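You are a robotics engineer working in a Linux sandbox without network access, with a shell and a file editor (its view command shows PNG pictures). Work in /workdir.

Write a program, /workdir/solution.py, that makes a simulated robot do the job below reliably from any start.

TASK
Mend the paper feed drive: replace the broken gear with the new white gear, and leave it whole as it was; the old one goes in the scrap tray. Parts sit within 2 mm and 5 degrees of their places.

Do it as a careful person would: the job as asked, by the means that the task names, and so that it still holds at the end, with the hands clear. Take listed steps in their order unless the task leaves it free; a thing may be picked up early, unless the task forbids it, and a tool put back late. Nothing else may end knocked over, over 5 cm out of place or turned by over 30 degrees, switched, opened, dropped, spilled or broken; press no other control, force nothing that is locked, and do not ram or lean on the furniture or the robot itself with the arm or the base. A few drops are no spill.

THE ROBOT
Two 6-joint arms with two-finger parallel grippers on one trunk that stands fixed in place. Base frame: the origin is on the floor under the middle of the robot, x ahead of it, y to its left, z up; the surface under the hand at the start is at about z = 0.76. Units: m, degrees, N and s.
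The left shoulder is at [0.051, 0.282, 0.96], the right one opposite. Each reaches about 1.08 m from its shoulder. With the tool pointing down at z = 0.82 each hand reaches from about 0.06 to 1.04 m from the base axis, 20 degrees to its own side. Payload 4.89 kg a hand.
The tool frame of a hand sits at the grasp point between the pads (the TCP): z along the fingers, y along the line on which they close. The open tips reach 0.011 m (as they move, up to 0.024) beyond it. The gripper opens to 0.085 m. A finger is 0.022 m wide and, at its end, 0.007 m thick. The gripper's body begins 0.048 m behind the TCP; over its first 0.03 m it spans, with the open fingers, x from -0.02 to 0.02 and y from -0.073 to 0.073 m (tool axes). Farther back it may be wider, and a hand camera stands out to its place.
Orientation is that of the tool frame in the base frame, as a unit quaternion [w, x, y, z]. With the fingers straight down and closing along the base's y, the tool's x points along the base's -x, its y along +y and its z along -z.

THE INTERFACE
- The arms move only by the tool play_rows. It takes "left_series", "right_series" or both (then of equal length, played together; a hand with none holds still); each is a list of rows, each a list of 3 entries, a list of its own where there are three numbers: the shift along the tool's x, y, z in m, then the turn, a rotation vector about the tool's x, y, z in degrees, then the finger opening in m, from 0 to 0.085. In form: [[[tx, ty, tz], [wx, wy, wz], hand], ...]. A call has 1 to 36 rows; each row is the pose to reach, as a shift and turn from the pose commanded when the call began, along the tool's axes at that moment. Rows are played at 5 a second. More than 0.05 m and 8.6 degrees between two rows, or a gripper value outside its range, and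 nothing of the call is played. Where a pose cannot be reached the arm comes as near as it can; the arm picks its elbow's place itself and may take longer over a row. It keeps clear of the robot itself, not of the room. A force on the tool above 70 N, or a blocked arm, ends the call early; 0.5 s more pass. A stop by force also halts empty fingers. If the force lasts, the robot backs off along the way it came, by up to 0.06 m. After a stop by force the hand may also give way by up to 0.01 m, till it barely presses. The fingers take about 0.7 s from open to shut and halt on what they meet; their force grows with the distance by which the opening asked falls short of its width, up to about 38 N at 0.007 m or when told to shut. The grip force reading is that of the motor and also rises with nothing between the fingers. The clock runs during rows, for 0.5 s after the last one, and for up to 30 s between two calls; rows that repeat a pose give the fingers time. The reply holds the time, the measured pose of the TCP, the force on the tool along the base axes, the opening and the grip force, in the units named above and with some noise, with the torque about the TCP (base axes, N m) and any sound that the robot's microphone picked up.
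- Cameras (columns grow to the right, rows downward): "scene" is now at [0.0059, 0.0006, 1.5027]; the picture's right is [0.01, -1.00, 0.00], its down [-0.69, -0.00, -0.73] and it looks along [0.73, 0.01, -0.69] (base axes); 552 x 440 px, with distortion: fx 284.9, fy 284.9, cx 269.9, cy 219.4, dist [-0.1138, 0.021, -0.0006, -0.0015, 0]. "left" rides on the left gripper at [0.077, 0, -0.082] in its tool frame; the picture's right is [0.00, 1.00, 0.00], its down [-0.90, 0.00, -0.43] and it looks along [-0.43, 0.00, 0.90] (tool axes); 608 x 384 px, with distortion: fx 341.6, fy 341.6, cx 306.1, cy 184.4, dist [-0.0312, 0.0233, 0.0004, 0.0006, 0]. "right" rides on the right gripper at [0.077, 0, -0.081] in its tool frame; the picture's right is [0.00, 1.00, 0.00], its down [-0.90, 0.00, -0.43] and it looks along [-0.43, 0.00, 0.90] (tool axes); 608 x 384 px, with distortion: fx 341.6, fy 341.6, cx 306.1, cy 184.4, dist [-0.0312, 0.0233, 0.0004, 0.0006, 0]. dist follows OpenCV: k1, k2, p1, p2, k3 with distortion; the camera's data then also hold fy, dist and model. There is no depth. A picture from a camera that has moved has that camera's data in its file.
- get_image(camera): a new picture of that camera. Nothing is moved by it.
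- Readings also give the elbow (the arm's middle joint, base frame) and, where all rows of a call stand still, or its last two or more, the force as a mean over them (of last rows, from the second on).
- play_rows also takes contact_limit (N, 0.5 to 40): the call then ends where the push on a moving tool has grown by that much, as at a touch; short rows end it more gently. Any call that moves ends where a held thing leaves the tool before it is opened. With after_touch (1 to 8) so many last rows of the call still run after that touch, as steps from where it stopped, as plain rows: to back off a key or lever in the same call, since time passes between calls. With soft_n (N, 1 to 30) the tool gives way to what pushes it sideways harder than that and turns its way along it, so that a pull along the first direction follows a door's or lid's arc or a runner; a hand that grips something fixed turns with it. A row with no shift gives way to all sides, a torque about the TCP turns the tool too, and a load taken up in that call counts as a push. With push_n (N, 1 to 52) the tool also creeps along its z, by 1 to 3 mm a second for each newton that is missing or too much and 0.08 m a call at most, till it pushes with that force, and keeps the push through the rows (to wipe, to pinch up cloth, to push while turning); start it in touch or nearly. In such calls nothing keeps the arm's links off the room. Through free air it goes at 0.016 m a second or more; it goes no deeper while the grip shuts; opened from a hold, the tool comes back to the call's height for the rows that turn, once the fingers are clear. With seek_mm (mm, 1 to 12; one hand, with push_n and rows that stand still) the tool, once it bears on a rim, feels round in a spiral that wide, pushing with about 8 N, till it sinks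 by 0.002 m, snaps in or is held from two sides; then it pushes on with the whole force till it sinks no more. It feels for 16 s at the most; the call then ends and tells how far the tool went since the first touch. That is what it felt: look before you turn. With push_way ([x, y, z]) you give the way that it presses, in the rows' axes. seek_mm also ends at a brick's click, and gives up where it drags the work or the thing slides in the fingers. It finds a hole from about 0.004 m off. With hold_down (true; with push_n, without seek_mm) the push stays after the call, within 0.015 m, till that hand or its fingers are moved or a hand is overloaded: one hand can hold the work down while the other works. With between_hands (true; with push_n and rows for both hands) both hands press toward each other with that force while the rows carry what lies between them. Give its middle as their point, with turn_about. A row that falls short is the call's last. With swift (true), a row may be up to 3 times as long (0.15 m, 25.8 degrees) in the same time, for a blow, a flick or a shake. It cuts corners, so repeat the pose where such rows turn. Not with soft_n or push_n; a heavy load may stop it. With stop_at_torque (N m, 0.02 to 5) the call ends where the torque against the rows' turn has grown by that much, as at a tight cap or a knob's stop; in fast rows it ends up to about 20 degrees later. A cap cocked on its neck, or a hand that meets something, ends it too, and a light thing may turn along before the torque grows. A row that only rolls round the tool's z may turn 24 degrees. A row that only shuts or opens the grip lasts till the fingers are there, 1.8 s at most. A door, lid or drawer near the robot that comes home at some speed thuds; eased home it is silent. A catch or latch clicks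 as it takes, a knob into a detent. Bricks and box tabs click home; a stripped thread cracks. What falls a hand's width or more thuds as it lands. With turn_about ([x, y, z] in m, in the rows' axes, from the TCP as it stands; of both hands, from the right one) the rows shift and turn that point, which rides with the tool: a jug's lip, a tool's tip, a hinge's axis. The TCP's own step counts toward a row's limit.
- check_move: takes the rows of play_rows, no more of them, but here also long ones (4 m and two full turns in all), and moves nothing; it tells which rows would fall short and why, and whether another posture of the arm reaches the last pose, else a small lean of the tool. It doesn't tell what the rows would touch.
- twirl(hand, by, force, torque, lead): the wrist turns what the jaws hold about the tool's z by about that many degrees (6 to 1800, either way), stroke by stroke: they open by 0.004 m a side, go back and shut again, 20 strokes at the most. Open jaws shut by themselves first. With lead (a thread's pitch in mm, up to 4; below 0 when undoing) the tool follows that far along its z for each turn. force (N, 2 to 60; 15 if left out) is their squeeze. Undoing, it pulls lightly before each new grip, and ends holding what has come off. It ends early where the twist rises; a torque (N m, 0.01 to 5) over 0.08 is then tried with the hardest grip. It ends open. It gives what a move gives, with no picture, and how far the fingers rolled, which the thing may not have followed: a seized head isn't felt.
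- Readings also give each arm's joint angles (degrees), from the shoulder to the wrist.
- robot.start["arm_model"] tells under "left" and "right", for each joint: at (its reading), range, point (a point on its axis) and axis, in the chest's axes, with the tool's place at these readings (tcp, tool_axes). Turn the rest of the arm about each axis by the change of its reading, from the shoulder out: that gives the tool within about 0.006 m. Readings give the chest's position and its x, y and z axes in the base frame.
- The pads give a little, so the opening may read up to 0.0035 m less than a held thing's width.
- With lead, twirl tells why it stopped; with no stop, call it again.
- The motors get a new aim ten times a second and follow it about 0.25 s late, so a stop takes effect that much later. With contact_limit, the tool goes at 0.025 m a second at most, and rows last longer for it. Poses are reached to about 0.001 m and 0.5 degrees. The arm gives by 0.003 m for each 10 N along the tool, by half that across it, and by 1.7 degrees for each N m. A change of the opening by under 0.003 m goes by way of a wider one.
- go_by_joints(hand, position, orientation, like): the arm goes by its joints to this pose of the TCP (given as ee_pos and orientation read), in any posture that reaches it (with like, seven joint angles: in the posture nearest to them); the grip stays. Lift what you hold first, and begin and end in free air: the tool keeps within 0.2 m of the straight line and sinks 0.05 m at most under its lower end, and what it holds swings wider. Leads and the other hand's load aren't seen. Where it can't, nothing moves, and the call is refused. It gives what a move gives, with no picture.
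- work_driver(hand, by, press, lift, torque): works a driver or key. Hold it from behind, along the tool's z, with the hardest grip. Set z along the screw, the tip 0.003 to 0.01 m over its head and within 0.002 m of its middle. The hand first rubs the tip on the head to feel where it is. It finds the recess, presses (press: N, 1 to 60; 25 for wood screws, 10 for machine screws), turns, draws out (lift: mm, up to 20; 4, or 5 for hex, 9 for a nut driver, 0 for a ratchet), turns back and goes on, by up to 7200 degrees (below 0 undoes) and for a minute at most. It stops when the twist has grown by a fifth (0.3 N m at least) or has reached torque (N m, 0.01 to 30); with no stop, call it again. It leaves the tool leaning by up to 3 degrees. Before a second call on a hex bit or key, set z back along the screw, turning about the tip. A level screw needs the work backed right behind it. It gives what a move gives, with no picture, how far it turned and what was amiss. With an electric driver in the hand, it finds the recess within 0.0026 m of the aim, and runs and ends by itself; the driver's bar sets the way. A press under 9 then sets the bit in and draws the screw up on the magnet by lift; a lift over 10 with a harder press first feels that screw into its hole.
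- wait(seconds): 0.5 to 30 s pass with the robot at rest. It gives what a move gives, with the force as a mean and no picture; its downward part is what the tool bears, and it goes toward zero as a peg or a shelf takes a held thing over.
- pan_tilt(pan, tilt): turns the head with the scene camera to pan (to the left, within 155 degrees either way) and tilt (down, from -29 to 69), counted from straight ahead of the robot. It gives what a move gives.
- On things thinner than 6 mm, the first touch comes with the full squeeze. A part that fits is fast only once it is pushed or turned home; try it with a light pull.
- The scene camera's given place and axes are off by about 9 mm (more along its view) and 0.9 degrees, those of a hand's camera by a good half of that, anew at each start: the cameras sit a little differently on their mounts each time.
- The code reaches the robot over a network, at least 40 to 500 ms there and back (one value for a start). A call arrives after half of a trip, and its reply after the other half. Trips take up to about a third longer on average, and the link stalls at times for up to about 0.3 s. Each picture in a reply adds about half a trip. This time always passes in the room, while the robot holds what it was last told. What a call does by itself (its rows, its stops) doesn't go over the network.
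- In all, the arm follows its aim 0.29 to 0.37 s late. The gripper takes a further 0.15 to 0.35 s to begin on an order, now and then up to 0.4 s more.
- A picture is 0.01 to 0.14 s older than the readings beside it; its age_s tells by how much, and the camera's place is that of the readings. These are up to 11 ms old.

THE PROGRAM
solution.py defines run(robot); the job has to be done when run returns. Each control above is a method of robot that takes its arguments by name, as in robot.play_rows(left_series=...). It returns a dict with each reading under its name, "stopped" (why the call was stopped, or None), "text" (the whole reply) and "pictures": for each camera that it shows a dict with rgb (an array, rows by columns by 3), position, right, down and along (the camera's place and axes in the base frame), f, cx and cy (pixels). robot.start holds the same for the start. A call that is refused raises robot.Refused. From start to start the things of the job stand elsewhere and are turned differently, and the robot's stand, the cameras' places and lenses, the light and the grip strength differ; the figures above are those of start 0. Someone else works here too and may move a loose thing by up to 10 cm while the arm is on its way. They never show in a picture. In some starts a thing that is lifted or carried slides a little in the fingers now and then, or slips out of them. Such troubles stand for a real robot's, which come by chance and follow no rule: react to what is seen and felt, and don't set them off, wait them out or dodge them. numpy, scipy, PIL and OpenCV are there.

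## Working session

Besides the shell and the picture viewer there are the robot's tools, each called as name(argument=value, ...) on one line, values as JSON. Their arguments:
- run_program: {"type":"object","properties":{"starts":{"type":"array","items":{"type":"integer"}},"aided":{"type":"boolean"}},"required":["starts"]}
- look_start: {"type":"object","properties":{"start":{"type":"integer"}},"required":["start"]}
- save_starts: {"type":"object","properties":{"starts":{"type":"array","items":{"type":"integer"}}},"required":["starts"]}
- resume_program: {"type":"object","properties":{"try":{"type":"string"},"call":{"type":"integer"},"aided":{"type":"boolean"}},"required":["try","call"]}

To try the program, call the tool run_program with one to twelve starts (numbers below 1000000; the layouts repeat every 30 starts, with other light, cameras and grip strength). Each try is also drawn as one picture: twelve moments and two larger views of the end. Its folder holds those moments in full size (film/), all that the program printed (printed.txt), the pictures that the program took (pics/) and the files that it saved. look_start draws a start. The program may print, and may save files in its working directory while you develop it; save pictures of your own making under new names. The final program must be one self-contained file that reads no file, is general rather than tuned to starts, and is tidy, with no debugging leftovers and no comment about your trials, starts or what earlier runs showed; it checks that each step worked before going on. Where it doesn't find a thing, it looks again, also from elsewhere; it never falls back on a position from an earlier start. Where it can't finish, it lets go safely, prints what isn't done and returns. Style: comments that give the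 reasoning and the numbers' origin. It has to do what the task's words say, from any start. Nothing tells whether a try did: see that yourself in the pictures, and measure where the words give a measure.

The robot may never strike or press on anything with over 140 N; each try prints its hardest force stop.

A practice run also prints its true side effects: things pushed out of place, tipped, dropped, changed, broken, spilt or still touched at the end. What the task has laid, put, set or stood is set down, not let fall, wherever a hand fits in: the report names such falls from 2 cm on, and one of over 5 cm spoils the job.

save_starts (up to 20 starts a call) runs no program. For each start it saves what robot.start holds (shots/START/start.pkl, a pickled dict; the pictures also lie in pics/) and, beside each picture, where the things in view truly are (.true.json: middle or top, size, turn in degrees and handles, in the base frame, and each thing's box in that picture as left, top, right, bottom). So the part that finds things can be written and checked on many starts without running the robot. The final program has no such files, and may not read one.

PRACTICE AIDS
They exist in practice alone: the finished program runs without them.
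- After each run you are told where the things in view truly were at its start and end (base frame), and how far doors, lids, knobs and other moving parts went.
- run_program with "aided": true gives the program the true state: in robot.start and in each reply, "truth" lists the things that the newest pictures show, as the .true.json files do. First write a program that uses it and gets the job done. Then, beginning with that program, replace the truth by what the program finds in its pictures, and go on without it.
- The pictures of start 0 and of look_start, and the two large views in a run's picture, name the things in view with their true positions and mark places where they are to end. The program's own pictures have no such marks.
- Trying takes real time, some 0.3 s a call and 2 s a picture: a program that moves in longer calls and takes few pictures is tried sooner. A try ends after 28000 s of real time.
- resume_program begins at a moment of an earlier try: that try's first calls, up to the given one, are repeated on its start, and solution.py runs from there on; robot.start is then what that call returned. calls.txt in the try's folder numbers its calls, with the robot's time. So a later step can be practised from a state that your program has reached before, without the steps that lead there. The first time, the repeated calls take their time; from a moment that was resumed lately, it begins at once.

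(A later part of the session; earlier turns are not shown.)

View /workdir/pics/z1.png

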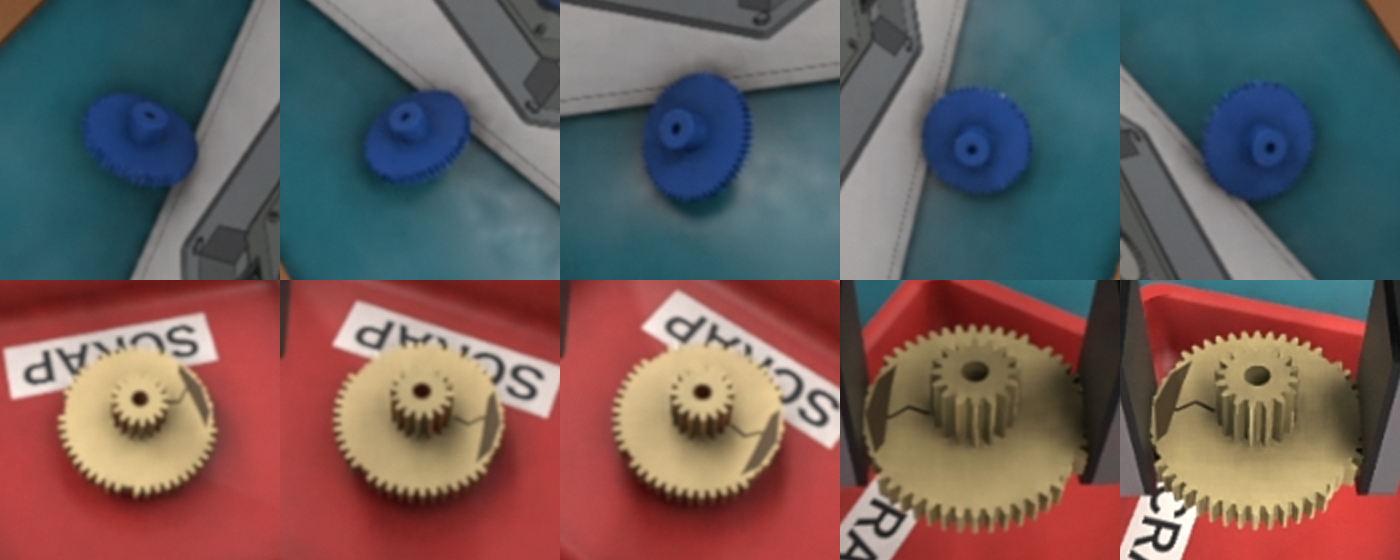

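```bash
cd /workdir && ls && wc -l s*.py && cat build.sh
```

```text
ba.py
build.sh
c0.txt
c1.txt
c2.txt
casts.pkl
crop.py
data.py
data2.py
dim1.py
dim2.py
dim3.py
dim4.py
dim5.py
dim6.py
e1.py
e2.py
e3.py
e4.py
e5.py
e6.py
e7.py
e8.py
edit.py
final.py
job_aided.py
lib.py
m0.npy
m1.npy
m_core.py
mk.sh
mkresume.py
mont.py
mounts.pkl
o1.py
old
p1.py
p10.py
p11.py
p12.py
p13.py
p14.py
p15.py
p16.py
p17.py
p18.py
p19.py
p2.py
p20.py
p21.py
p3.py
p4.py
p5.py
p6.py
p7.py
p8.py
p9.py
pics
pose0.pkl
reach.py
replay.py
runs
s1_core.py
s2_things.py
s3_arm.py
s4_job.py
s9_debug.py
s9_drop.py
s9_move.py
s9_resume.py
s9_slid.py
s9_state.py
shots
show.py
side3.pkl
sim.py
solution.py
start0
state.py
stats1.py
sumup.sh
t1.py
t_114.py
t_20.py
t_26.py
t_34.py
t_39.py
t_99.py
t_all.py
t_board.py
t_cal.py
t_cal2.py
t_cast.py
t_cast2.py
t_cast3.py
t_cast4.py
t_cast5.py
t_cast6.py
t_cg.py
t_cov.py
t_cov2.py
t_cov3.py
t_cover.py
t_find.py
t_gear.py
t_gear2.py
t_gl.py
t_held.py
t_hunt.py
t_hunt2.py
t_push.py
t_ref.py
t_room.py
t_side.py
t_side2.py
t_side3.py
t_side4.py
t_tray.py
tab.py
v_bench.py
v_core.py
v_cover.py
v_drive.py
v_gear.py
v_gear2.py
vis.py
vis2.py
z1.py
z10.py
z2.py
z4.py
z5.py
z6.py
z7.py
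z8.py
z8a.txt
z8b.txt
z9.py
z9a.txt
z9b.txt
   421 s1_core.py
   411 s2_things.py
   116 s3_arm.py
   544 s4_job.py
    60 s9_debug.py
    21 s9_drop.py
    15 s9_move.py
     8 s9_resume.py
    13 s9_slid.py
    12 s9_state.py
     8 show.py
    42 sim.py
  1573 solution.py
    14 state.py
    14 stats1.py
  3272 total
#!/bin/bash
cd /workdir; cat s1_core.py s2_things.py > vis2.py; cat s1_core.py s2_things.py s3_arm.py s4_job.py > final.py
cat final.py "$@" > solution.py; python3 -c "import solution"
```

```bash
cd /workdir && cat s4_job.py
```

```text
# ---------------------------------------------------------------- the job

HOVER = 44  # mm above a seat: 14 over the tallest shaft, and near enough to make out the teeth
SURE = 0.5  # share of its edges that a part must show; wrong fits stay below that
# Table points to look at, the likeliest first: together they cover all that the arms reach.
LOOKOUTS = [(0.8, 0.3), (0.82, 0), (0.8, -0.3), (0.9, 0.1), (0.9, -0.1), (0.65, 0.15), (0.65, -0.15),
            (0.8, 0.5), (0.8, -0.5)]


class Goal(namedtuple("Goal", "support seats leeway pin push click aside", defaults=[0, 4, "", False])):
    """Where a part is to go: any of the `seats`, given as (cost, pose in the support's frame).

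    `leeway` is how far it may be off: sideways and in height (mm), and in tilt (degrees); `pin` is the
    height of the shaft or posts that it slides down, `push` the force and `click` the sound that seat it.
    `aside` marks a place that only keeps the part out of the way: a free spot on the table does as well."""

    def holds(self, pose):
        gaps = [(self.support.pose * seat).inv() * pose for _, seat in self.seats]
        return any(np.all(np.abs([np.hypot(*gap.p[:2]) / MM, gap.p[2] / MM, gap.tilt]) < self.leeway) for gap in gaps)

    def grip_cost(self, part, grip):
        """A push through a slanting or off-centre grip would swing the part in the fingers."""
        if self.pin and (abs(lean_of(grip.pose)) > 36 or np.hypot(*grip.pose(UP * 0.02)[:2]) > 30 * MM):
            return np.inf
        return 0

    def seats_for(self, part, grip):
        return self.seats


class Stand(Goal):
    """Bare table. It takes a part in nearly any grip, so here grips are changed and parts turned over."""

    def grip_cost(self, part, grip):
        return np.inf if part.rest(grip) is None else abs(part.rest(grip)) / 3

    def seats_for(self, part, grip):
        """As near to upright as the grip allows; the hand leans to the side, where it has most room."""
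        tilted = Pose(R=turn(-grip.pose.R[:, 1], part.rest(grip)))
        points = tilted(part.outline)
        tilted.p -= (*points.mean(0)[:2], points[:, 2].min())
        ways = [flat(0, 0, 0, heading - heading_of(tilted * grip.pose)) * tilted for heading in (90, -90)]
        return [(cost, seat * way) for cost, seat in self.seats for way in ways]


def spun(cost, seat, extra=0):
    """A gear's seat at every turn; any but the given one costs `extra`."""
    return [(cost + extra * (spin != 0), seat * flat(0, 0, 0, spin)) for spin in Gear.spins]


def backed(tool, way=HOVER):
    return tool.nudged((0, 0, -way, 0, 0, 0))


class Job:
    def __init__(self, robot):
        self.arms = [Arm(robot, "left"), Arm(robot, "right")]
        self.arm = self.arms[1]
        self.supports = self.drive, self.board, self.tray = Drive(), Board(), Tray()
        self.parts = self.cover, self.blue, self.broken, self.white = (
            Cover(), Gear("blue gear", BLUE, 56, 13.2, 18, 27),
            Gear("broken gear", BEIGE, 50, 6.8, 11.7, 22), Gear("white gear", WHITE, 50, 6.8, 11.7, 22))
        self.part, self.overviews = self.cover, []  # the part being worked on; the first views of the table

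    # ------------------------------------------------------------ getting about

    def columns(self, without=None, floor=0):
        """All that is known to stand on the table, which counts as `floor` mm higher than it is."""
        things = [thing for thing in self.supports + self.parts if thing.pose and thing is not without]
        columns = np.array([column(Pose(UP * TABLE_Z), 2000, 2000, 0, floor)]
                           + [each for thing in things for each in thing.columns()])
        # A dropped part may lie on top of anything.
        columns[1:, -1] += 45 * MM * self.part.lost
        return columns

    def route(self, stops, opening):
        """The way through the stops, ramping up and down at 45 degrees over whatever stands in it.

        A load goes low, so that a fall is short."""
        arm = self.arm
        way, points = [arm.aim] + between([arm.aim, *stops], 20 if arm.load else 40), arm.points(opening)
        columns = self.columns(arm.load, 32 if arm.load else 70)
        needs = np.array([rise(pose(points), columns, 15, 14) for pose in way])
        along = np.cumsum([np.hypot(*(b.p - a.p)[:2]) / MM for a, b in zip(way[:1] + way, way)])
        return list(map(Pose.raised, way, np.max(needs - np.abs(along[:, None] - along), axis=1)))

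    def travel(self, goal, opening=85):
        arm, way = self.arm, self.route([goal], opening)
        if not all(arm.reaches(pose, 14) for pose in way):
            # A leaning hand swings its wrist wide as it turns; it does so upright and nearer to the robot instead.
            heading = (heading_of(arm.aim) + heading_of(goal)) / 2
            way = self.route([Pose((arm.aim.p + goal.p) / 2 - (0.12, 0, 0), downward(heading)), goal], opening)
        arm.opening = 0 if arm.load else opening
        if not arm.move(*way, goal, step=24 if arm.load else 48, rest=2):
            raise Setback(f"the {arm.side} arm did not get through")

    def park(self):
        self.travel(Pose((0.5, 0.5 * self.arm.sign, 1.08), downward(0)))

    def use(self, arm):
        """Only one arm is over the table at a time."""
        if arm is not self.arm:
            self.park()
            self.arm = arm

    def viewpoint(self, arm, point, distance, heading):
        """A pose from which the arm's camera looks at the point, with the least lean; None if there is none.

        A load fills the picture from its middle on, so the point is then kept 11 degrees away from that."""
        columns = self.columns(arm.load, (point[2] - TABLE_Z) / MM + 30)
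        sight = CAMERA(np.array([0, -0.2 * bool(arm.load), 1]) * distance)
        for lean in range(0, 45, 5):
            R = downward(heading * arm.sign, lean)
            tool = Pose(point - R @ sight, R)
            tool = tool.raised(rise(tool(arm.points(85)), columns, 25, 20))
            if arm.reaches(tool):
                return tool
        return None

    def views(self, arm, point, distance, headings):
        """Views of the point from those headings that the arm can reach."""
        views = []
        for tool in filter(None, [self.viewpoint(arm, point, distance, heading) for heading in headings]):
            self.use(arm)
            self.travel(tool)
            views.append(arm.look())
        return views

    def look_at(self, point, distance, headings=(0,)):
        """The same, by the arm that reaches more of them."""
        arms = [self.arm] + [arm for arm in self.arms if arm is not self.arm and not self.arm.load]
        arm = max(arms, key=lambda arm: sum(bool(self.viewpoint(arm, point, distance, each)) for each in headings))
        return self.views(arm, point, distance, headings)

    def look_around(self, near):
        """One view after another: round the pose `near` first, then all over the table."""
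        for point in ([near.p[:2]] if near else []) + LOOKOUTS:
            yield from self.look_at(np.array([*point, TABLE_Z]), 0.36)

    # ------------------------------------------------------------ finding things

    def survey(self):
        """Find drive, board and tray; the drive's parts are at their seats, the white gear on a peg."""
        for arm, points in zip(self.arms, (LOOKOUTS[:2], LOOKOUTS[2:3])):
            views = [view for point in points for view in self.views(arm, np.array([*point, TABLE_Z]), 0.5, [0])]
            if not self.drive.pose:
                self.locate(self.drive, views)
                for part, seat in ((self.cover, Pose()), (self.blue, Drive.LAST), (self.broken, Drive.MIDDLE)):
                    part.pose = self.drive.pose * seat
            self.calibrate(arm)
            for view in views:
                view.remount(arm.mount)
            self.overviews += views
        self.locate(self.tray, self.overviews)
        self.drive.measure_room(self.overviews, self.tray)
        view = self.locate(self.board, self.overviews)
        whiteness, pegs = view.coloured(WHITE), [self.board.pose * peg for peg in Board.PEGS]
        self.white.pose = max(pegs, key=lambda peg: view.sample(view.project(peg(circle(12, 12))), whiteness).sum())

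    def locate(self, support, views=()):
        """Find a support, in the views at hand or in new ones; a doubtful find gets a closer look."""
        def spot(views):
            return best([(None, 0, None)] + [(*support.spot(view), view) for view in views])

        more = self.look_around(support.pose)
        while views is not None:
            pose, score, view = spot(views)
            if 0.4 < score < support.sure:
                pose, score, view = spot(self.look_at(pose.p, 0.28))
            if score >= support.sure:
                self.shift(support, pose, view)
                return view
            views = next(([view] for view in more), None)
        raise Stuck(f"the {support.name} is not to be seen")

    def shift(self, support, pose, view=None):
        """Take a support's new pose, turned as little as its symmetry allows; what stands on it goes along.

        A step too big for a measuring error means that someone has moved it, with or without its parts."""
        if support.pose:
            turned = pose.yaw - support.pose.yaw
            pose = pose * flat(0, 0, 0, wrap(turned, support.symmetry) - turned)
            for part in self.parts:
                if part.pose and part is not self.arm.load and support.bears(part):
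                    if support is self.drive or support.is_at(pose):
                        part.pose = pose * support.pose.inv() * part.pose
                    else:
                        part.pose, part.lost = (part.glimpses(view) + [part.pose])[0].at_height_of(part.pose), True
        support.pose = pose

    def calibrate(self, arm):
        """The camera's stated place is some 5 mm off, too much for a 4 mm shaft; the drive serves as a gauge."""
        for headings in ((0, -45, -90, -125), (-110, -70, -25, 20, 60)):
            views = self.views(arm, self.drive.pose.p, 0.19, headings)
            if len(views) > 1:
                mount, pose, share = self.drive.calibrate(views)
                if share > 0.6:
                    arm.mount = mount
                    self.shift(self.drive, pose)
                    return
        raise Stuck(f"the {arm.side} camera cannot make out the drive")

    def find(self, part):
        """Look for a part that is not where it was: each thing like it gets a close look from all round."""
        for view in self.look_around(part.pose):
            for support in (self.board, self.tray):
                pose, score = support.spot(view)
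                if score >= support.sure:
                    self.shift(support, pose, view)
            others = [other.pose for other in self.parts if other is not part and not other.lost]
            for guess in part.glimpses(view):
                views = self.look_at(guess.p, part.distance, (125, 50, 0, -70, -125))
                pose, share = part.identify(views, guess) if views else (None, 0)
                if share > SURE and not any(pose.near(other, 4, 181) for other in others):
                    part.pose, part.lost = pose, False
                    if part is self.cover and pose.tilt < 60 and not self.feels_roof():
                        part.pose = pose * OVER.raised(36) * flat(0, 0, 0, 180)  # it rolls over its long side
                    return
        raise Stuck(f"the {part.name} is not to be seen")

    def feels_roof(self):
        """The clear cover looks the same upside down; but then shut fingers sink into it."""
        arm = self.arm
        tool = Pose(self.cover.pose((0, 0, 26 * MM)) - arm.aim.R[:, 2] * tip_reach(0) * MM, arm.aim.R)
        self.travel(backed(tool), 0)
        free = arm.move(tool, step=2, contact_limit=3)
        arm.move(backed(tool), step=8)
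        return not free

    # ------------------------------------------------------------ planning
    # Costs only rank choices: one unit is about 5 degrees of slant, 45 of turn or 50 mm of way.

    def bare_table(self, part):
        """The goal of standing free on the table, near the drive, with room for the fingers."""
        columns, seats = self.columns(part), []
        half_x, half_y = part.outline.max(0)[:2] / MM + (28, 15)
        patch = lattice(np.linspace(-half_x, half_x, 12), np.linspace(-half_y, half_y, 16), 1)
        spots = [flat(x, y, -Drive.level) for x, y in product(range(-210, 1, 15), range(-450, 451, 15))]
        patches = np.array([(self.drive.pose * spot)(patch) for spot in spots])
        for spot, points, bare in zip(spots, patches, bareness(self.overviews, patches)):
            if bare > 0.92 and not rise(points, columns, 4, 0):
                cost = np.hypot(*spot.p[:2]) / 0.05 + 2 * bool(rise(points, columns, 18, 0))
                seats.append((cost + 3 * self.arm.misses * RANDOM.random(), spot))
        return Stand(self.drive, sorted(seats, key=lambda seat: seat[0])[:60], (30, 18, 10), aside=True)

    def lies_free(self, part):
        """Is its plan clear of all else on the table?"""
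        return beside(part.pose(part.outline), self.columns(part)[1:])[0].min() > 5

    def free_peg(self, part):
        """The goal of a peg near the drive. The gear needs 47 mm to the next part, the fingers like 70."""
        seats = []
        for peg in Board.PEGS:
            place = self.board.pose(peg.p)
            room = min(np.hypot(*(other.pose.p - place)[:2]) for other in self.parts if other is not part) / MM
            if room > 47:
                seats += spun(np.linalg.norm(place - self.drive.pose.p) / 0.1 + max(0, 70 - room), peg)
        return Goal(self.board, seats, (5, 3, 5), 10, 6, aside=True)

    def scrap(self, part):
        """The goal of lying in the tray, either way up."""
        return Goal(self.tray, spun(0, Pose()) + spun(0, OVER.raised(part.height)), (50, 25, 181))

    def home(self, part):
        """The goal of a part's seat in the drive. Blue gear and cover go back turned as they were, if they can.

        Shafts and posts hold a part true, so `exact` only has to allow for the pictures' error."""
        exact = 3, 2.5, 4
        return {self.white: Goal(self.drive, spun(0, Drive.MIDDLE), exact, 24.5, 6),
                self.blue: Goal(self.drive, spun(0, Drive.LAST, extra=4), exact, 30, 6),
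                self.cover: Goal(self.drive, [(0, Pose()), (12, flat(0, 0, 0, 180))], exact, 7, 15, "snap")}[part]

    def seat_for(self, arm, part, goal, grip, columns, heading, slack=0):
        """The cheapest of the goal's seats for a part in this grip, and its cost; turning the wrist costs."""
        choices, points = [], hand_points(grip.width, grip.opening)
        for cost, seat in goal.seats_for(part, grip):
            tool = goal.support.pose * seat * grip.pose
            choices.append((cost + abs(heading_of(tool) - heading) / 45 + self.strain(arm, tool), tool, seat))
        for cost, tool, seat in sorted(choices, key=lambda choice: choice[0]):
            if self.fits(arm, tool, points, columns, slack):
                return cost, seat
        return np.inf, None

    @staticmethod
    def strain(arm, tool):
        """A hand works best with its camera to its own side: that leaves it the most reach over the drive."""
        return abs(heading_of(tool) + 90 * arm.sign) / 90

    @staticmethod
    def fits(arm, tool, points, columns, slack=0):
        """Can the arm work at this pose without touching anything, and leave it both upward and backward?"""
        approach = (backed(tool, way) for way in (0, HOVER / 2, HOVER))
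        return (workable(lean_of(tool))
                and all(arm.reaches(pose, slack) for pose in (tool, tool.raised(HOVER), backed(tool)))
                and not any(rise(pose(points), columns, 1.5 - slack / 2, 1 - slack) for pose in approach))

    def plan(self, part, goal, whim, slack):
        """The cheapest (arm, grip) that suits both ends, or None. `whim` adds chance to the costs."""
        columns, plan, least = self.columns(part), None, np.inf
        grips = [(cost + goal.grip_cost(part, grip), grip, part.pose * grip.pose) for cost, grip in part.grips()]
        choices = [(cost + 6 * (arm is not self.arm) + self.strain(arm, tool) + whim * RANDOM.random(), arm, grip, tool)
                   for cost, grip, tool in grips for arm in self.arms]
        for cost, arm, grip, tool in sorted(choices, key=lambda choice: choice[0]):
            if cost + min((seat[0] for seat in goal.seats), default=np.inf) >= least:
                break
            if self.fits(arm, tool, hand_points(grip.width, grip.opening), columns, slack):
                cost += self.seat_for(arm, part, goal, grip, columns, heading_of(tool))[0]
                if cost < least:
                    plan, least = (arm, grip), cost
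        return plan

    # ------------------------------------------------------------ handling
    # Contact limits of 3 to 10 N stand clear of the force reading's noise of about 1 N, and harm no gear.

    def bring(self, part, aim, set_down=False):
        """Take the part to the goal that `aim` works out and see it there, whatever goes amiss on the way."""
        self.part = part
        for attempt in range(20):
            try:
                if part.lost:
                    self.find(part)
                goal = aim(part)
                if not self.arm.load:
                    if (set_down and goal.holds(part.pose)) or (goal.aside and self.lies_free(part)):
                        return
                    set_down = False
                    self.take(part, goal, whim=attempt // 2)
                set_down = self.put(part, goal)
            except Setback as setback:
                print(f"Going on from a fresh look: {setback}.")
            except Stuck:
                if part.lost or self.arm.load or goal.click or not goal.holds(part.pose):
                    raise
                return  # It fell where it was to go, and cannot be gripped again.
        raise Stuck(f"the {part.name} would not go to its place")

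    def take(self, part, goal, whim):
        """Where no grip suits the goal too, one will do for the table; the last resorts are a push and a tight grip."""
        def plan_with(slack):
            return self.plan(part, goal, whim, slack) or self.plan(part, self.bare_table(part), whim, slack)

        plan = plan_with(0)
        if not plan and not any(support.bears(part) for support in self.supports) and self.push_aside(part):
            raise Setback(f"the {part.name} had to be pushed into the open")
        plan = plan or plan_with(2)
        if not plan:
            raise Stuck(f"there is no way to grip the {part.name}")
        arm, grip = plan
        self.use(arm)
        self.travel(backed(part.pose * grip.pose), grip.opening)
        arm.align(3)
        expected = part.pose
        # Against the plate the clear cover hardly shows; there the drive gives its place, and the grip is the check.
        if not (part is self.cover and self.home(part).holds(expected)):
            self.sight(part, part.standing)
        if part.lost or not part.pose.near(expected, 5, 5):
            raise Setback(f"the {part.name} has moved")
        tool = part.pose * grip.pose
        if arm.move(backed(tool), tool, step=5, contact_limit=10):
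            arm.align(1.4)
            arm.spread(0)
        if abs(arm.width - grip.width) > 3.5 or arm.opening:  # the pads give by 3.5 mm at most
            arm.spread(grip.opening)
            arm.move(backed(arm.aim), step=8)
            part.lost = True
            raise Setback(f"the fingers did not get round the {part.name}")
        # The pads draw it to their middle. The first 12 mm are slow: the cover unsnaps, a gear leaves its mesh.
        grip.pose = Pose(arm.pose.inv()(part.pose.p) * (1, 0, 1), grip.pose.R.T).inv()
        arm.load, arm.grip, arm.misses = part, grip, 0
        clear = Pose(self.drive.way_out(part)) * arm.aim
        if not (arm.move(clear.raised(12), step=3, rest=0) and arm.move(clear.raised(HOVER), step=8)):
            self.let_go()
            raise Setback(f"the {part.name} would not come up")

    def push_aside(self, part):
        """Shut fingers push a hemmed-in part to where a grip is free. Returns whether they could.

        A push of 70 mm takes an end of the cover out from beside the drive."""
        here, columns, points, hand = part.pose, self.columns(part), part.pose(part.outline), hand_points(0, 0)
        middle = np.r_[points.mean(0)[:2], TABLE_Z]

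        def room(shift):
            return min(beside(points + share * shift, columns[1:])[0].min() for share in (0.5, 1))

        shifts = sorted(flat(0, 0, 0, here.yaw)(circle(70, 0, 12)), key=room, reverse=True)
        for shift, arm, heading in product(shifts, (self.arm, *self.arms), (0, 90, -90)):
            # The tips start 18 mm behind it and pass 8 mm over the table, clear of the drive's base and the board.
            start = middle + unit(shift) * (np.min((points - middle) @ unit(shift)) - 18 * MM)
            tools = [Pose(start + share * shift, downward(heading)).raised(tip_reach(0) + 8)
                     for share in np.linspace(0, 1.15, 5)]
            part.pose = Pose(shift) * here
            if (room(shift) > min(room(0), 0) - 4 and bareness(self.overviews, points + shift) > 0.5
                    and all(self.fits(arm, tool, hand, columns) for tool in tools)
                    and self.plan(part, self.bare_table(part), 0, 0)):
                part.lost = True
                self.use(arm)
                self.travel(backed(tools[0]), 0)
                arm.move(tools[0], tools[-1], step=5, contact_limit=6)
                arm.move(backed(Pose(-0.1 * shift) * arm.aim), step=8)
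                return True
        part.pose = here
        return False

    def sight(self, part, measure):
        pose, share = measure(self.arm.look())
        part.pose, part.lost = (pose, False) if share > SURE else (part.pose, True)

    def check_grip(self):
        """See whether the load has slid in the fingers. Returns the view.

        A small difference is as likely to be the picture's error as the grip's, so it counts half."""
        arm, view = self.arm, self.arm.look()
        pose, share = arm.load.held(view)
        if share > SURE:
            step = arm.load.pose.step_to(pose)
            arm.load.pose = arm.load.pose.nudged(step / 2 if pose.near(arm.load.pose, 2.5, 2.5) else step)
            arm.grip.pose = arm.load.pose.inv() * arm.pose
        return view

    def put(self, part, goal):
        """Set the load down at the goal or, if this grip will not do, on the table. Returns whether at the goal."""
        arm, wanted = self.arm, goal
        seat = arm.misses < 2 and self.seat_for_load(goal, 5)
        if not seat:
            # Where it has slid up the fingers, their tips meet the table first; it may then drop up to 17 mm.
            goal = self.bare_table(part)
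            seat = self.seat_for_load(goal, 5) or self.seat_for_load(goal, 18)
        if not seat:
            raise Stuck(f"there is nowhere to set the {part.name} down")
        self.travel((goal.support.pose * seat * arm.grip.pose).raised(HOVER))
        arm.align(3)
        view = self.check_grip()
        for gear in self.parts[1:]:
            view.hide(gear.pose(gear.outline))
        pose = goal.support.refine(view)
        if not goal.support.is_at(pose):
            self.locate(goal.support)
            raise Setback(f"the {goal.support.name} has moved")
        self.shift(goal.support, pose, view)
        place = goal.support.pose * seat
        if not self.lower(place, goal):
            arm.misses += 1
            arm.move(arm.aim.raised(HOVER - (part.pose.p[2] - place.p[2]) / MM), step=5)
            raise Setback(f"the {part.name} did not go home")
        self.let_go()
        if goal.click:
            part.pose = place
        else:
            self.sight(part, part.placed)
        if part.pose.tilt < 2.5 and abs(part.pose.p[2] - place.p[2]) < 2 * MM:
            part.pose = flat(*part.pose.p / MM, part.pose.yaw).at_height_of(place)
        return goal is wanted

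    def seat_for_load(self, goal, slack):
        """The slack keeps a grip that is a little off its plan from ruling out the planned seat."""
        arm, part = self.arm, self.arm.load
        if goal.grip_cost(part, arm.grip) == np.inf:
            return None
        return self.seat_for(arm, part, goal, arm.grip, self.columns(part), heading_of(arm.aim), slack)[1]

    def lower(self, place, goal):
        """Down by touch. Returns whether the load can be let go of there.

        What stops on top of its shaft or posts is felt into place, in a 4 mm spiral. A gear that is half
        way down its shaft slides the rest by itself, should the finger tips meet the plate first."""
        arm, part = self.arm, self.arm.load
        tool, arm.heard = place * arm.grip.pose, ""
        free = arm.move(tool.at_height_of(arm.aim), tool.raised(goal.pin + 5), step=4, rest=2, contact_limit=5)
        if free:
            arm.align(1 if goal.pin else 3)
            free = arm.move(tool.raised(goal.pin - 14), step=1.5, contact_limit=goal.push)
        if not goal.pin:
            return abs(arm.height_over(tool)) < goal.leeway[1]
        if not free and arm.height_over(tool) > goal.pin - 4:
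            arm.move(rest=3, push_n=10, seek_mm=4, push_way=(-arm.aim.R[2]).tolist())
        if arm.height_over(tool) > 1 or goal.click not in arm.heard:
            arm.move(arm.aim.at_height_of(tool).raised(-goal.push / 2), step=3, contact_limit=1.5 * goal.push)
        if goal.click:
            return goal.click in arm.heard or self.holds_fast()
        if abs(arm.height_over(tool)) > 2:
            self.check_grip()
        return goal.holds(part.pose.at_height_of(place)) and part.pose.p[2] - place.p[2] < goal.pin / 2 * MM

    def holds_fast(self):
        """A light pull: what has snapped in does not come along."""
        arm, seated = self.arm, self.arm.pose
        for _ in range(20):
            if arm.pull > 3 or arm.height_over(seated) > 2:
                break
            arm.move(arm.aim.raised(0.6), rest=2)
        return arm.pull > 3

    def let_go(self):
        arm, self.arm.load = self.arm, None
        arm.spread(arm.grip.opening)
        arm.move(backed(arm.aim), step=8, rest=2)

    # ------------------------------------------------------------ the repair

    def steps(self):
        return [("find the things", self.survey),
                ("take the cover off", partial(self.bring, self.cover, self.bare_table)),
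                ("take the blue gear off", partial(self.bring, self.blue, self.free_peg)),
                ("scrap the broken gear", partial(self.bring, self.broken, self.scrap)),
                ("fit the white gear", partial(self.bring, self.white, self.home)),
                ("refit the blue gear", partial(self.bring, self.blue, self.home)),
                ("refit the cover", partial(self.bring, self.cover, self.home)),
                ("check the scrap tray", self.check_tray)]

    def check_tray(self):
        """The tray is loose: if someone has moved it meanwhile, the broken gear may not be in it any more."""
        self.locate(self.tray)
        self.bring(self.broken, self.scrap, set_down=True)

    def withdraw(self):
        """Hands clear. A part still in the fingers is set down first: on bare table, else right below."""
        part = self.arm.load
        try:
            if part:
                self.put(part, self.bare_table(part))
        except (Setback, Stuck):
            if self.arm.load:
                self.arm.move(self.arm.aim.raised((TABLE_Z - part.pose.p[2]) / MM - 12), step=3, contact_limit=4)
                self.let_go()
        self.park()


def run(robot):
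    job = Job(robot)
    to_do = job.steps()
    try:
        while to_do:
            name, step = to_do[0]
            step()
            print(f"Done: {name}.")
            del to_do[0]
    except (Setback, Stuck, robot.Refused) as trouble:
        print(f"Stopping, because {trouble}. Not done: {', '.join(name for name, _ in to_do)}.")
    try:
        job.withdraw()
    except (Setback, robot.Refused) as trouble:
        print(f"The hand is not clear of the bench, because {trouble}.")
```

```bash
cd /workdir && cat s1_core.py
```

```text
"""Mend the paper feed drive.

As the leaflet shows: the cover comes off, then the blue gear, which overlaps the broken one; the
broken gear goes to the scrap tray, the white gear onto its shaft, and blue gear and cover go back.

Things are found by fitting small models to the hand cameras' pictures. Their sizes (in mm) and
colours are measured on the parts; places always come from this run's pictures. Every transfer is
one loop: see the part, plan a grip that clears its neighbours, take it, measure it in the fingers,
set it down by touch, and see that it is there. Whatever goes amiss leads back into that loop.
"""
from collections import namedtuple
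from dataclasses import dataclass
from functools import partial
from itertools import product

import cv2
import numpy as np
from scipy.spatial.transform import Rotation

MM = 0.001
UP = np.array([0.0, 0.0, 1.0])
TABLE_Z, TABLE_RGB = 0.76, (42, 97, 110)
RANDOM = np.random.default_rng(0)


# ---------------------------------------------------------------- geometry

def turn(axis, degrees):
    return Rotation.from_rotvec(np.radians(degrees) * np.asarray(axis, float)).as_matrix()


def unit(v):
    return v / np.maximum(np.linalg.norm(v, axis=-1, keepdims=True), 1e-12)


def wrap(angle, period=360.0):
    return (angle + period / 2) % period - period / 2


def angle_between(a, b):
    return np.degrees(np.arccos(np.clip(a @ b, -1, 1)))


class Pose:
    """A frame: a * b chains two frames, pose(points) maps points out of it."""

    def __init__(self, p=(0, 0, 0), R=np.eye(3)):
        self.p, self.R = np.array(p, float), np.array(R, float)

    def __mul__(self, other):
        return Pose(self(other.p), self.R @ other.R)

    def __call__(self, points):
        return np.asarray(points, float) @ self.R.T + self.p

    def inv(self):
        return Pose(-self.R.T @ self.p, self.R.T)

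    def raised(self, millimetres):
        return Pose(self.p + UP * millimetres * MM, self.R)

    def at_height_of(self, other):
        return self.raised((other.p[2] - self.p[2]) / MM)

    def nudged(self, step):
        """Shifted by step[:3] (mm) and turned by step[3:] (degrees), along its own axes."""
        step = np.asarray(step, float)
        return self * Pose(step[:3] * MM, Rotation.from_rotvec(step[3:], degrees=True).as_matrix())

    def step_to(self, other):
        gap = self.inv() * other
        return np.r_[gap.p / MM, Rotation.from_matrix(gap.R).as_rotvec(degrees=True)]

    def near(self, other, millimetres, degrees):
        step = self.step_to(other)
        return np.linalg.norm(step[:3]) < millimetres and np.linalg.norm(step[3:]) < degrees

    def scatter(self, steps, points):
        """The points as each of many nudged poses would map them: steps x points x 3."""
        spins = Rotation.from_rotvec(steps[:, 3:], degrees=True).as_matrix()
        return points @ (self.R @ spins).swapaxes(1, 2) + self(steps[:, None, :3] * MM)

    @property
    def yaw(self):
        return np.degrees(np.arctan2(self.R[1, 0], self.R[0, 0]))

    @property
    def tilt(self):
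        return angle_between(self.R[:, 2], UP)


def flat(x, y, z, yaw=0.0):
    """An upright frame, given in mm and degrees."""
    return Pose(np.array([x, y, z]) * MM, turn(UP, yaw))


OVER = Pose(R=turn((1, 0, 0), 180))


def lattice(xs, ys, zs):
    return np.stack(np.meshgrid(xs, ys, zs, indexing="ij"), -1).reshape(-1, 3) * MM


def circle(radius, z, count=24):
    a = np.arange(count) * 2 * np.pi / count
    return np.column_stack([radius * np.cos(a), radius * np.sin(a), np.full(count, z)]) * MM


# ---------------------------------------------------------------- the hand
# Fingers and body have their specified sizes; links, camera and wrist are measured, with a margin.

# The hand camera in the tool frame as specified (its axes: right, down, along).
CAMERA = Pose((0.077, 0, -0.082), turn((0, 1, 0), -25.5) @ turn(UP, 90))


@dataclass
class Grip:
    """The tool's pose in a part's frame, the width between the pads, and the opening that frees it (mm)."""
    pose: Pose
    width: float
    opening: float


def downward(heading, lean=0.0, roll=0.0):
    """Fingers down; the camera looks toward `heading`, and so do the fingers, by `lean`. `roll` tips the pads' line."""
    return Rotation.from_euler("ZXY", (heading, roll, 180 - lean), degrees=True).as_matrix()


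def heading_of(tool):
    return np.degrees(np.arctan2(-tool.R[0, 1], tool.R[1, 1]))


def lean_of(tool):
    return np.degrees(np.arctan2(-tool.R[2, 0], -tool.R[2, 2]))


def roll_of(tool):
    return 90 - angle_between(tool.R[:, 1], UP)


def workable(lean):
    """Leaning forward brings the camera down to the table, leaning back the wrist; these are the limits."""
    return -72 < wrap(lean) < 47


def tip_reach(opening):
    """How far (mm) the finger tips stand beyond the TCP: 11 open, 24 shut, on an arc."""
    return 24 - 13 * (max(opening - 10, 0) / 75) ** 2


def finger_hulls(opening):
    """Pad and linkage of each finger as convex hulls in the tool frame."""
    y, z = opening / 2, tip_reach(opening)
    tip = lattice((-11, 11), (y, y + 7), z)
    root = lattice((-11, 11), (y, y + 16), (z - 45, z - 22))
    knuckle = lattice((-20, 20), (y + 2, 73), (-70, z - 50))
    return [np.vstack(part) * (1, side, 1) for part in ((tip, root), (root, knuckle)) for side in (1, -1)]


def hand_points(width, opening):
    """Points on the fingers, all the way from `opening` to `width`, and on body, camera and wrist."""
    z = tip_reach(width)
    finger = [lattice(np.linspace(-11, 11, 5), np.linspace(width / 2, opening / 2 + thick, 4), z - back)
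              for back, thick in ((0, 7), (12, 9.5), (24, 12), (37, 14), (46, 31))]
    body, camera = lattice((-20, 0, 20), (20, 45, 73), (-48, -78)), lattice((55, 80, 104), (7, 22), (-64, -88, -112))
    # The wrist's front comes lowest when the hand leans; there the points lie close enough to meet the tray's rim.
    front = lattice(-50, range(5, 46, 10), range(-80, -130, -8))
    half = np.vstack([*finger, body, camera, front, lattice((-50, 50), (15, 45), range(-80, -301, -20))])
    return np.vstack([half, half * (1, -1, 1)])


# ---------------------------------------------------------------- pictures

def tint(rgb):
    """Log colour ratios and, weighted less, log brightness: light and cast only add to them."""
    r, g, b = np.moveaxis(np.log(np.asarray(rgb, np.float32) + 8), -1, 0)
    return np.stack([r - g, b - (r + g) / 2, 0.15 * (r + g + b)], -1)


def colour_cast(rgb):
    """A camera's cast: roughly from the table, a picture's bluest tenth; then from the grey floor, paper and metal."""
    pixels = np.asarray(rgb, np.float32).reshape(-1, 3)
    pixels = pixels[pixels.max(1) > 50]
    shades = pixels / pixels.mean(1, keepdims=True)
    table = shades[np.argsort(tint(pixels) @ (1, -1, 0))[:len(pixels) // 10]]
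    cast = np.median(table, axis=0) / TABLE_RGB * np.mean(TABLE_RGB)
    for saturation in (0.22, 0.12):
        grey = shades[np.ptp(shades / cast, axis=1) < saturation]
        if len(grey) > 1000:
            cast = np.median(grey, axis=0)
    return cast.astype(np.float32)


class View:
    """One hand-camera picture. `mount` corrects the camera's stated place on the hand, `cast` its colours."""

    def __init__(self, picture, opening, mount, cast):
        self.rgb = np.asarray(picture["rgb"], np.float32) / cast
        self.K = np.array([[picture["f"], 0, picture["cx"]],
                           [0, picture.get("fy", picture["f"]), picture["cy"]], [0, 0, 1]])
        self.dist = np.array(picture.get("dist", np.zeros(5)), float)
        axes = np.column_stack([picture["right"], picture["down"], picture["along"]])
        self.stated = Pose(picture["position"], Rotation.from_matrix(axes).as_matrix())
        self.remount(mount)
        self.smooth, soft = cv2.GaussianBlur(self.rgb, (0, 0), 0.6), cv2.GaussianBlur(self.rgb, (0, 0), 1.5)
        self.hsv = cv2.cvtColor(soft, cv2.COLOR_RGB2HSV)
        self.seen = np.ones(self.rgb.shape[:2], np.float32)
        self.tints = np.dstack([tint(soft), self.seen])
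        for hull in finger_hulls(opening):
            self.hide((self.camera * CAMERA.inv())(hull))

    def remount(self, mount):
        self.camera = self.stated.nudged(mount)

    def hide(self, points):
        """Leave out the part of the picture that these points span, and 4 pixels round it."""
        hull = cv2.convexHull(np.round(self.project(points)).astype(np.int32))
        cv2.fillConvexPoly(self.seen, hull, 0)
        cv2.polylines(self.seen, [hull], True, 0, 8)
        self.tints[..., 3], self.ridge_maps = self.seen, {}

    def project(self, points):
        q = (points - self.camera.p) @ self.camera.R
        depth = np.maximum(q[..., 2], 0.01)
        x, y = np.clip(q[..., 0] / depth, -2, 2), np.clip(q[..., 1] / depth, -2, 2)
        k1, k2, p1, p2, k3 = self.dist
        r = x * x + y * y
        gain = 1 + r * (k1 + r * (k2 + r * k3))
        u = x * gain + 2 * p1 * x * y + p2 * (r + 2 * x * x)
        v = y * gain + 2 * p2 * x * y + p1 * (r + 2 * y * y)
        return np.stack([self.K[0, 0] * u + self.K[0, 2], self.K[1, 1] * v + self.K[1, 2]], -1)

    def on_level(self, pixels, z):
        """Where the rays through these pixels meet the height z (one for all, or one each)."""
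        xy = cv2.undistortPoints(np.asarray(pixels, float).reshape(-1, 1, 2), self.K, self.dist)
        rays = np.column_stack([xy.reshape(-1, 2), np.ones(len(xy))]) @ self.camera.R.T
        return self.camera.p + rays * ((z - self.camera.p[2]) / np.minimum(rays[:, 2], -0.05))[:, None]

    def sample(self, pixels, image):
        count = pixels.size // 2
        grid = np.resize(pixels.astype(np.float32), (count // 1024 + 1, 1024, 2))
        values = cv2.remap(image, grid, None, cv2.INTER_LINEAR, borderMode=cv2.BORDER_CONSTANT)
        return values.reshape(-1, *image.shape[2:])[:count].reshape(pixels.shape[:-1] + image.shape[2:])

    def shows(self, pixels):
        return self.sample(pixels, self.seen) > 0.99

    def coloured(self, colour):
        """1 where the picture has this colour: ranges of hue (degrees) and saturation, least value."""
        (first, last), (palest, fullest), darkest = colour
        hue, saturation, value = np.moveaxis(self.hsv, -1, 0)
        return self.seen * (((hue - first) % 360 <= last - first) & (saturation >= palest)
                            & (saturation <= fullest) & (value >= darkest))

    def patches(self, colour, z, areas):
        """The middles of the patches of a colour whose area (mm2), at the height z, is in range."""
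        middles = []
        mask = self.coloured(colour).astype(np.uint8)
        for outline in cv2.findContours(mask, cv2.RETR_EXTERNAL, cv2.CHAIN_APPROX_SIMPLE)[0]:
            moments = cv2.moments((self.on_level(cv2.convexHull(outline), z)[:, :2] / MM).astype(np.float32))
            if areas[0] < moments["m00"] < areas[1]:
                middles.append(np.r_[np.array([moments["m10"], moments["m01"]]) / moments["m00"] * MM, z])
        return middles

    def ridges(self, width):
        """Edge map, smeared over `width` pixels, as (cos, sin) of twice the edge's normal.

        Faint and bold edges count nearly alike, so the clear cover shows; the broad slopes of
        the table's sheen drop out in the difference of two blurs."""
        if width not in self.ridge_maps:
            image, seen = cv2.GaussianBlur(self.rgb, (0, 0), 1.0), self.seen[..., None]
            gx, gy = cv2.Sobel(image, -1, 1, 0) / 8, cv2.Sobel(image, -1, 0, 1) / 8
            xx, xy, yy = (gx * gx).sum(2), (gx * gy).sum(2), (gy * gy).sum(2)
            edge = seen * np.dstack([xx - yy, 2 * xy]) / (xx + yy + 6)[..., None]
            self.ridge_maps[width] = seen * (cv2.GaussianBlur(edge, (0, 0), width)
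                                             - cv2.GaussianBlur(edge, (0, 0), 3 * width + 2))
        return self.ridge_maps[width]

    def roughness(self):
        """Near 1 where edges run every way within a few pixels, as on a row of teeth; 0 on plain edges."""
        gx, gy = cv2.Sobel(self.smooth, -1, 1, 0) / 8, cv2.Sobel(self.smooth, -1, 0, 1) / 8
        xx, xy, yy = (cv2.GaussianBlur(product.sum(2), (0, 0), 1.8) for product in (gx * gx, gx * gy, gy * gy))
        least = (xx + yy) / 2 - np.hypot((xx - yy) / 2, xy)
        return self.seen * least / (least + 12 + 0.05 * (xx + yy))


# ---------------------------------------------------------------- searching and fitting
# A span or slack gives, for each of a pose's six steps, how far it may be off.
# An edge model gives, for a camera at `eye` (in the thing's own frame), rows of six numbers:
# a point on an edge and the edge's direction. A colour model's rows are a point and its tint.

def line(a, b, step=2.0):
    a, b = np.array(a, float), np.array(b, float)
    count = max(1, round(np.linalg.norm(b - a) / step))
    points = a + (b - a) * ((np.arange(count) + 0.5) / count)[:, None]
    return np.hstack([points * MM, np.tile(unit(b - a), (count, 1))])


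def ring(radius, z, count):
    points = circle(radius, z, count)
    return np.hstack([points, unit(np.cross(UP, points))])


def rectangle(half_x, half_y, z, trim, step=2.0):
    """The four straight sides of a rectangle, `trim` short of its corners."""
    return np.vstack([line((s * half_x, trim - half_y, z), (s * half_x, half_y - trim, z), step) for s in (1, -1)]
                     + [line((trim - half_x, s * half_y, z), (half_x - trim, s * half_y, z), step) for s in (1, -1)])


def paint(rgb, *points):
    points = np.vstack([some[:, :3] for some in points])
    return np.hstack([points, np.tile(tint(rgb), (len(points), 1))])


def best(finds):
    """Of (pose, score, ...) tuples, the one with the highest score."""
    return max(finds, key=lambda find: find[1])


def in_batches(score, steps):
    return np.concatenate([score(some) for some in np.array_split(steps, len(steps) // 1500 + 1)])


def search(score, pose, span, cell):
    """The best pose within the span: sample each cell a few times, then close in on the best.

    score(steps, stage) rates the nudged poses, more strictly from stage to stage.
    Returns the pose and its score."""
    span = np.array(span, float)
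    count = int(np.clip(3 * np.prod(np.maximum(1, span / cell)), 600, 60000))
    steps, spread = RANDOM.uniform(-1, 1, (count, 6)) * span, np.minimum(span, cell)
    for stage in range(5):
        scores = in_batches(lambda some: score(some, stage), steps)
        kept = steps[np.argsort(-scores)[:24 >> stage]]
        steps = np.vstack([kept, np.repeat(kept, 480 // len(kept), axis=0)])
        steps[len(kept):] += RANDOM.normal(0, 0.6, steps[len(kept):].shape) * spread
        spread = spread * 0.6
    return pose.nudged(kept[0]), scores.max()


def colour_score(view, pose, steps, colours):
    """Correlation of the model's tints with the picture's, for each nudged pose."""
    wanted = colours[:, 3:] - colours[:, 3:].mean(0)
    found, seen = np.split(view.sample(view.project(pose.scatter(steps, colours[:, :3])), view.tints), [3], axis=2)
    found = seen * (found - (seen * found).sum(1, keepdims=True) / (seen.sum(1, keepdims=True) + 1e-6))
    # The floor under the picture's variance keeps plain patches from scoring by their grain.
    variance = (found ** 2).sum((1, 2)) + 0.1 * (wanted ** 2).sum()
    return (found * wanted).sum((1, 2)) / np.sqrt(variance * (wanted ** 2).sum())


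def search_colours(view, pose, colours, span):
    return search(lambda steps, _: colour_score(view, pose, steps, colours), pose, span, (2, 2, 2, 4, 4, 3))


def edge_score(view, pose, steps, edges, width):
    """How well the edges lie on edges in the picture, for each nudged pose."""
    ends = np.vstack([edges[:, :3], edges[:, :3] + 0.5 * MM * edges[:, 3:]])
    start, end = np.split(view.project(pose.scatter(steps, ends)), 2, axis=1)
    u, v = np.moveaxis(unit(end - start), -1, 0)
    found = view.sample(start, view.ridges(width))
    return np.mean(found[..., 0] * (v * v - u * u) - found[..., 1] * 2 * u * v, axis=1)


def search_edges(views, pose, model, span, width=4):
    def score(steps, stage):
        eyes = [pose.nudged(steps[0] * (stage > 0)).inv()(view.camera.p) for view in views]
        return np.mean([edge_score(view, pose, steps, model(eye)[::1 if stage else 3], max(1, width >> stage))
                        for view, eye in zip(views, eyes)], axis=0)

    return search(score, pose, span, np.array((0.4, 0.4, 0.6, 0.6, 0.6, 0.4)) * width)


def find_edges(view, pose, model, reach, run):
    """For each model point, the colour step across its edge that is nearest and clearest.

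    It looks `reach` pixels to either side and averages over `run` pixels along the edge. Returns
    the model points in view, their edge normals, the pixels found and a weight that grows from
    0 to 1 as the step rises out of the picture's grain."""
    edges = model(pose.inv()(view.camera.p))
    edges = edges[view.shows(view.project(pose(edges[:, :3])))]
    pixels = view.project(pose(edges[:, :3]))
    along = unit(view.project(pose(edges[:, :3] + 0.2 * MM * edges[:, 3:])) - pixels)
    normal = along[:, ::-1] * (1, -1)
    offsets = np.arange(-reach - 1, reach + 1.01, 0.5)
    grid = (pixels[:, None, None] + offsets[:, None, None] * normal[:, None, None]
            + np.linspace(-run, run, 2 * int(np.ceil(run)) + 1)[:, None] * along[:, None, None])
    profile = view.sample(grid, view.smooth).mean(2)
    slope = np.linalg.norm(profile[:, 2:] - profile[:, :-2], axis=-1)
    left, mid, right, offsets = slope[:, :-2], slope[:, 1:-1], slope[:, 2:], offsets[2:-2]
    clear = mid / (mid + 6.0) * ((mid >= left) & (mid > right))
    pick = np.arange(len(clear)), np.argmax(clear * np.exp(-0.5 * (offsets / (0.7 * reach)) ** 2), axis=1)
    bend = np.minimum(left[pick] - 2 * mid[pick] + right[pick], -1e-6)
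    offset = offsets[pick[1]] + np.clip(0.25 * (left[pick] - right[pick]) / bend, -0.25, 0.25)
    return edges[:, :3], normal, pixels + offset[:, None] * normal, clear[pick]


def misfit(views, pose, matches):
    return np.concatenate([np.sum((view.project(pose(points)) - found) * normal, axis=1)
                           for view, (points, normal, found, _) in zip(views, matches)])


def solve(residuals, matches, step, slack, scale):
    """Robust Gauss-Newton steps. Returns the step and the share of edges then met to 0.7 px."""
    free, weight = np.flatnonzero(slack), np.concatenate([match[3] for match in matches])
    prior, step = 1 / np.array(slack, float)[free] ** 2, step.copy()
    for _ in range(3):
        error = residuals(step)
        slope = np.column_stack([residuals(step + 0.01 * np.eye(len(step))[i]) - error for i in free]) / 0.01
        # Neighbouring edge points share their errors, so each counts as if it were 1.5 px off.
        weighted = slope.T * (weight ** 2 / (1 + (error / scale) ** 2) / 1.5 ** 2)
        step[free] -= np.linalg.solve(weighted @ slope + np.diag(prior), weighted @ error + prior * step[free])
    return step, np.sum((np.abs(residuals(step)) < 0.7) & (weight > 0.3)) / max(len(weight), 40)


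def fit(views, pose, model, slack, reaches=(3, 2, 1.5, 1.5), run=2.0):
    """Pull the model onto the pictures' edges. Returns the pose and the share of edges met."""
    step = np.zeros(6)
    for reach in reaches:
        matches = [find_edges(view, pose.nudged(step), model, reach, run) for view in views]
        step, share = solve(lambda step: misfit(views, pose.nudged(step), matches), matches, step, slack, reach / 4)
    return pose.nudged(step), share
```

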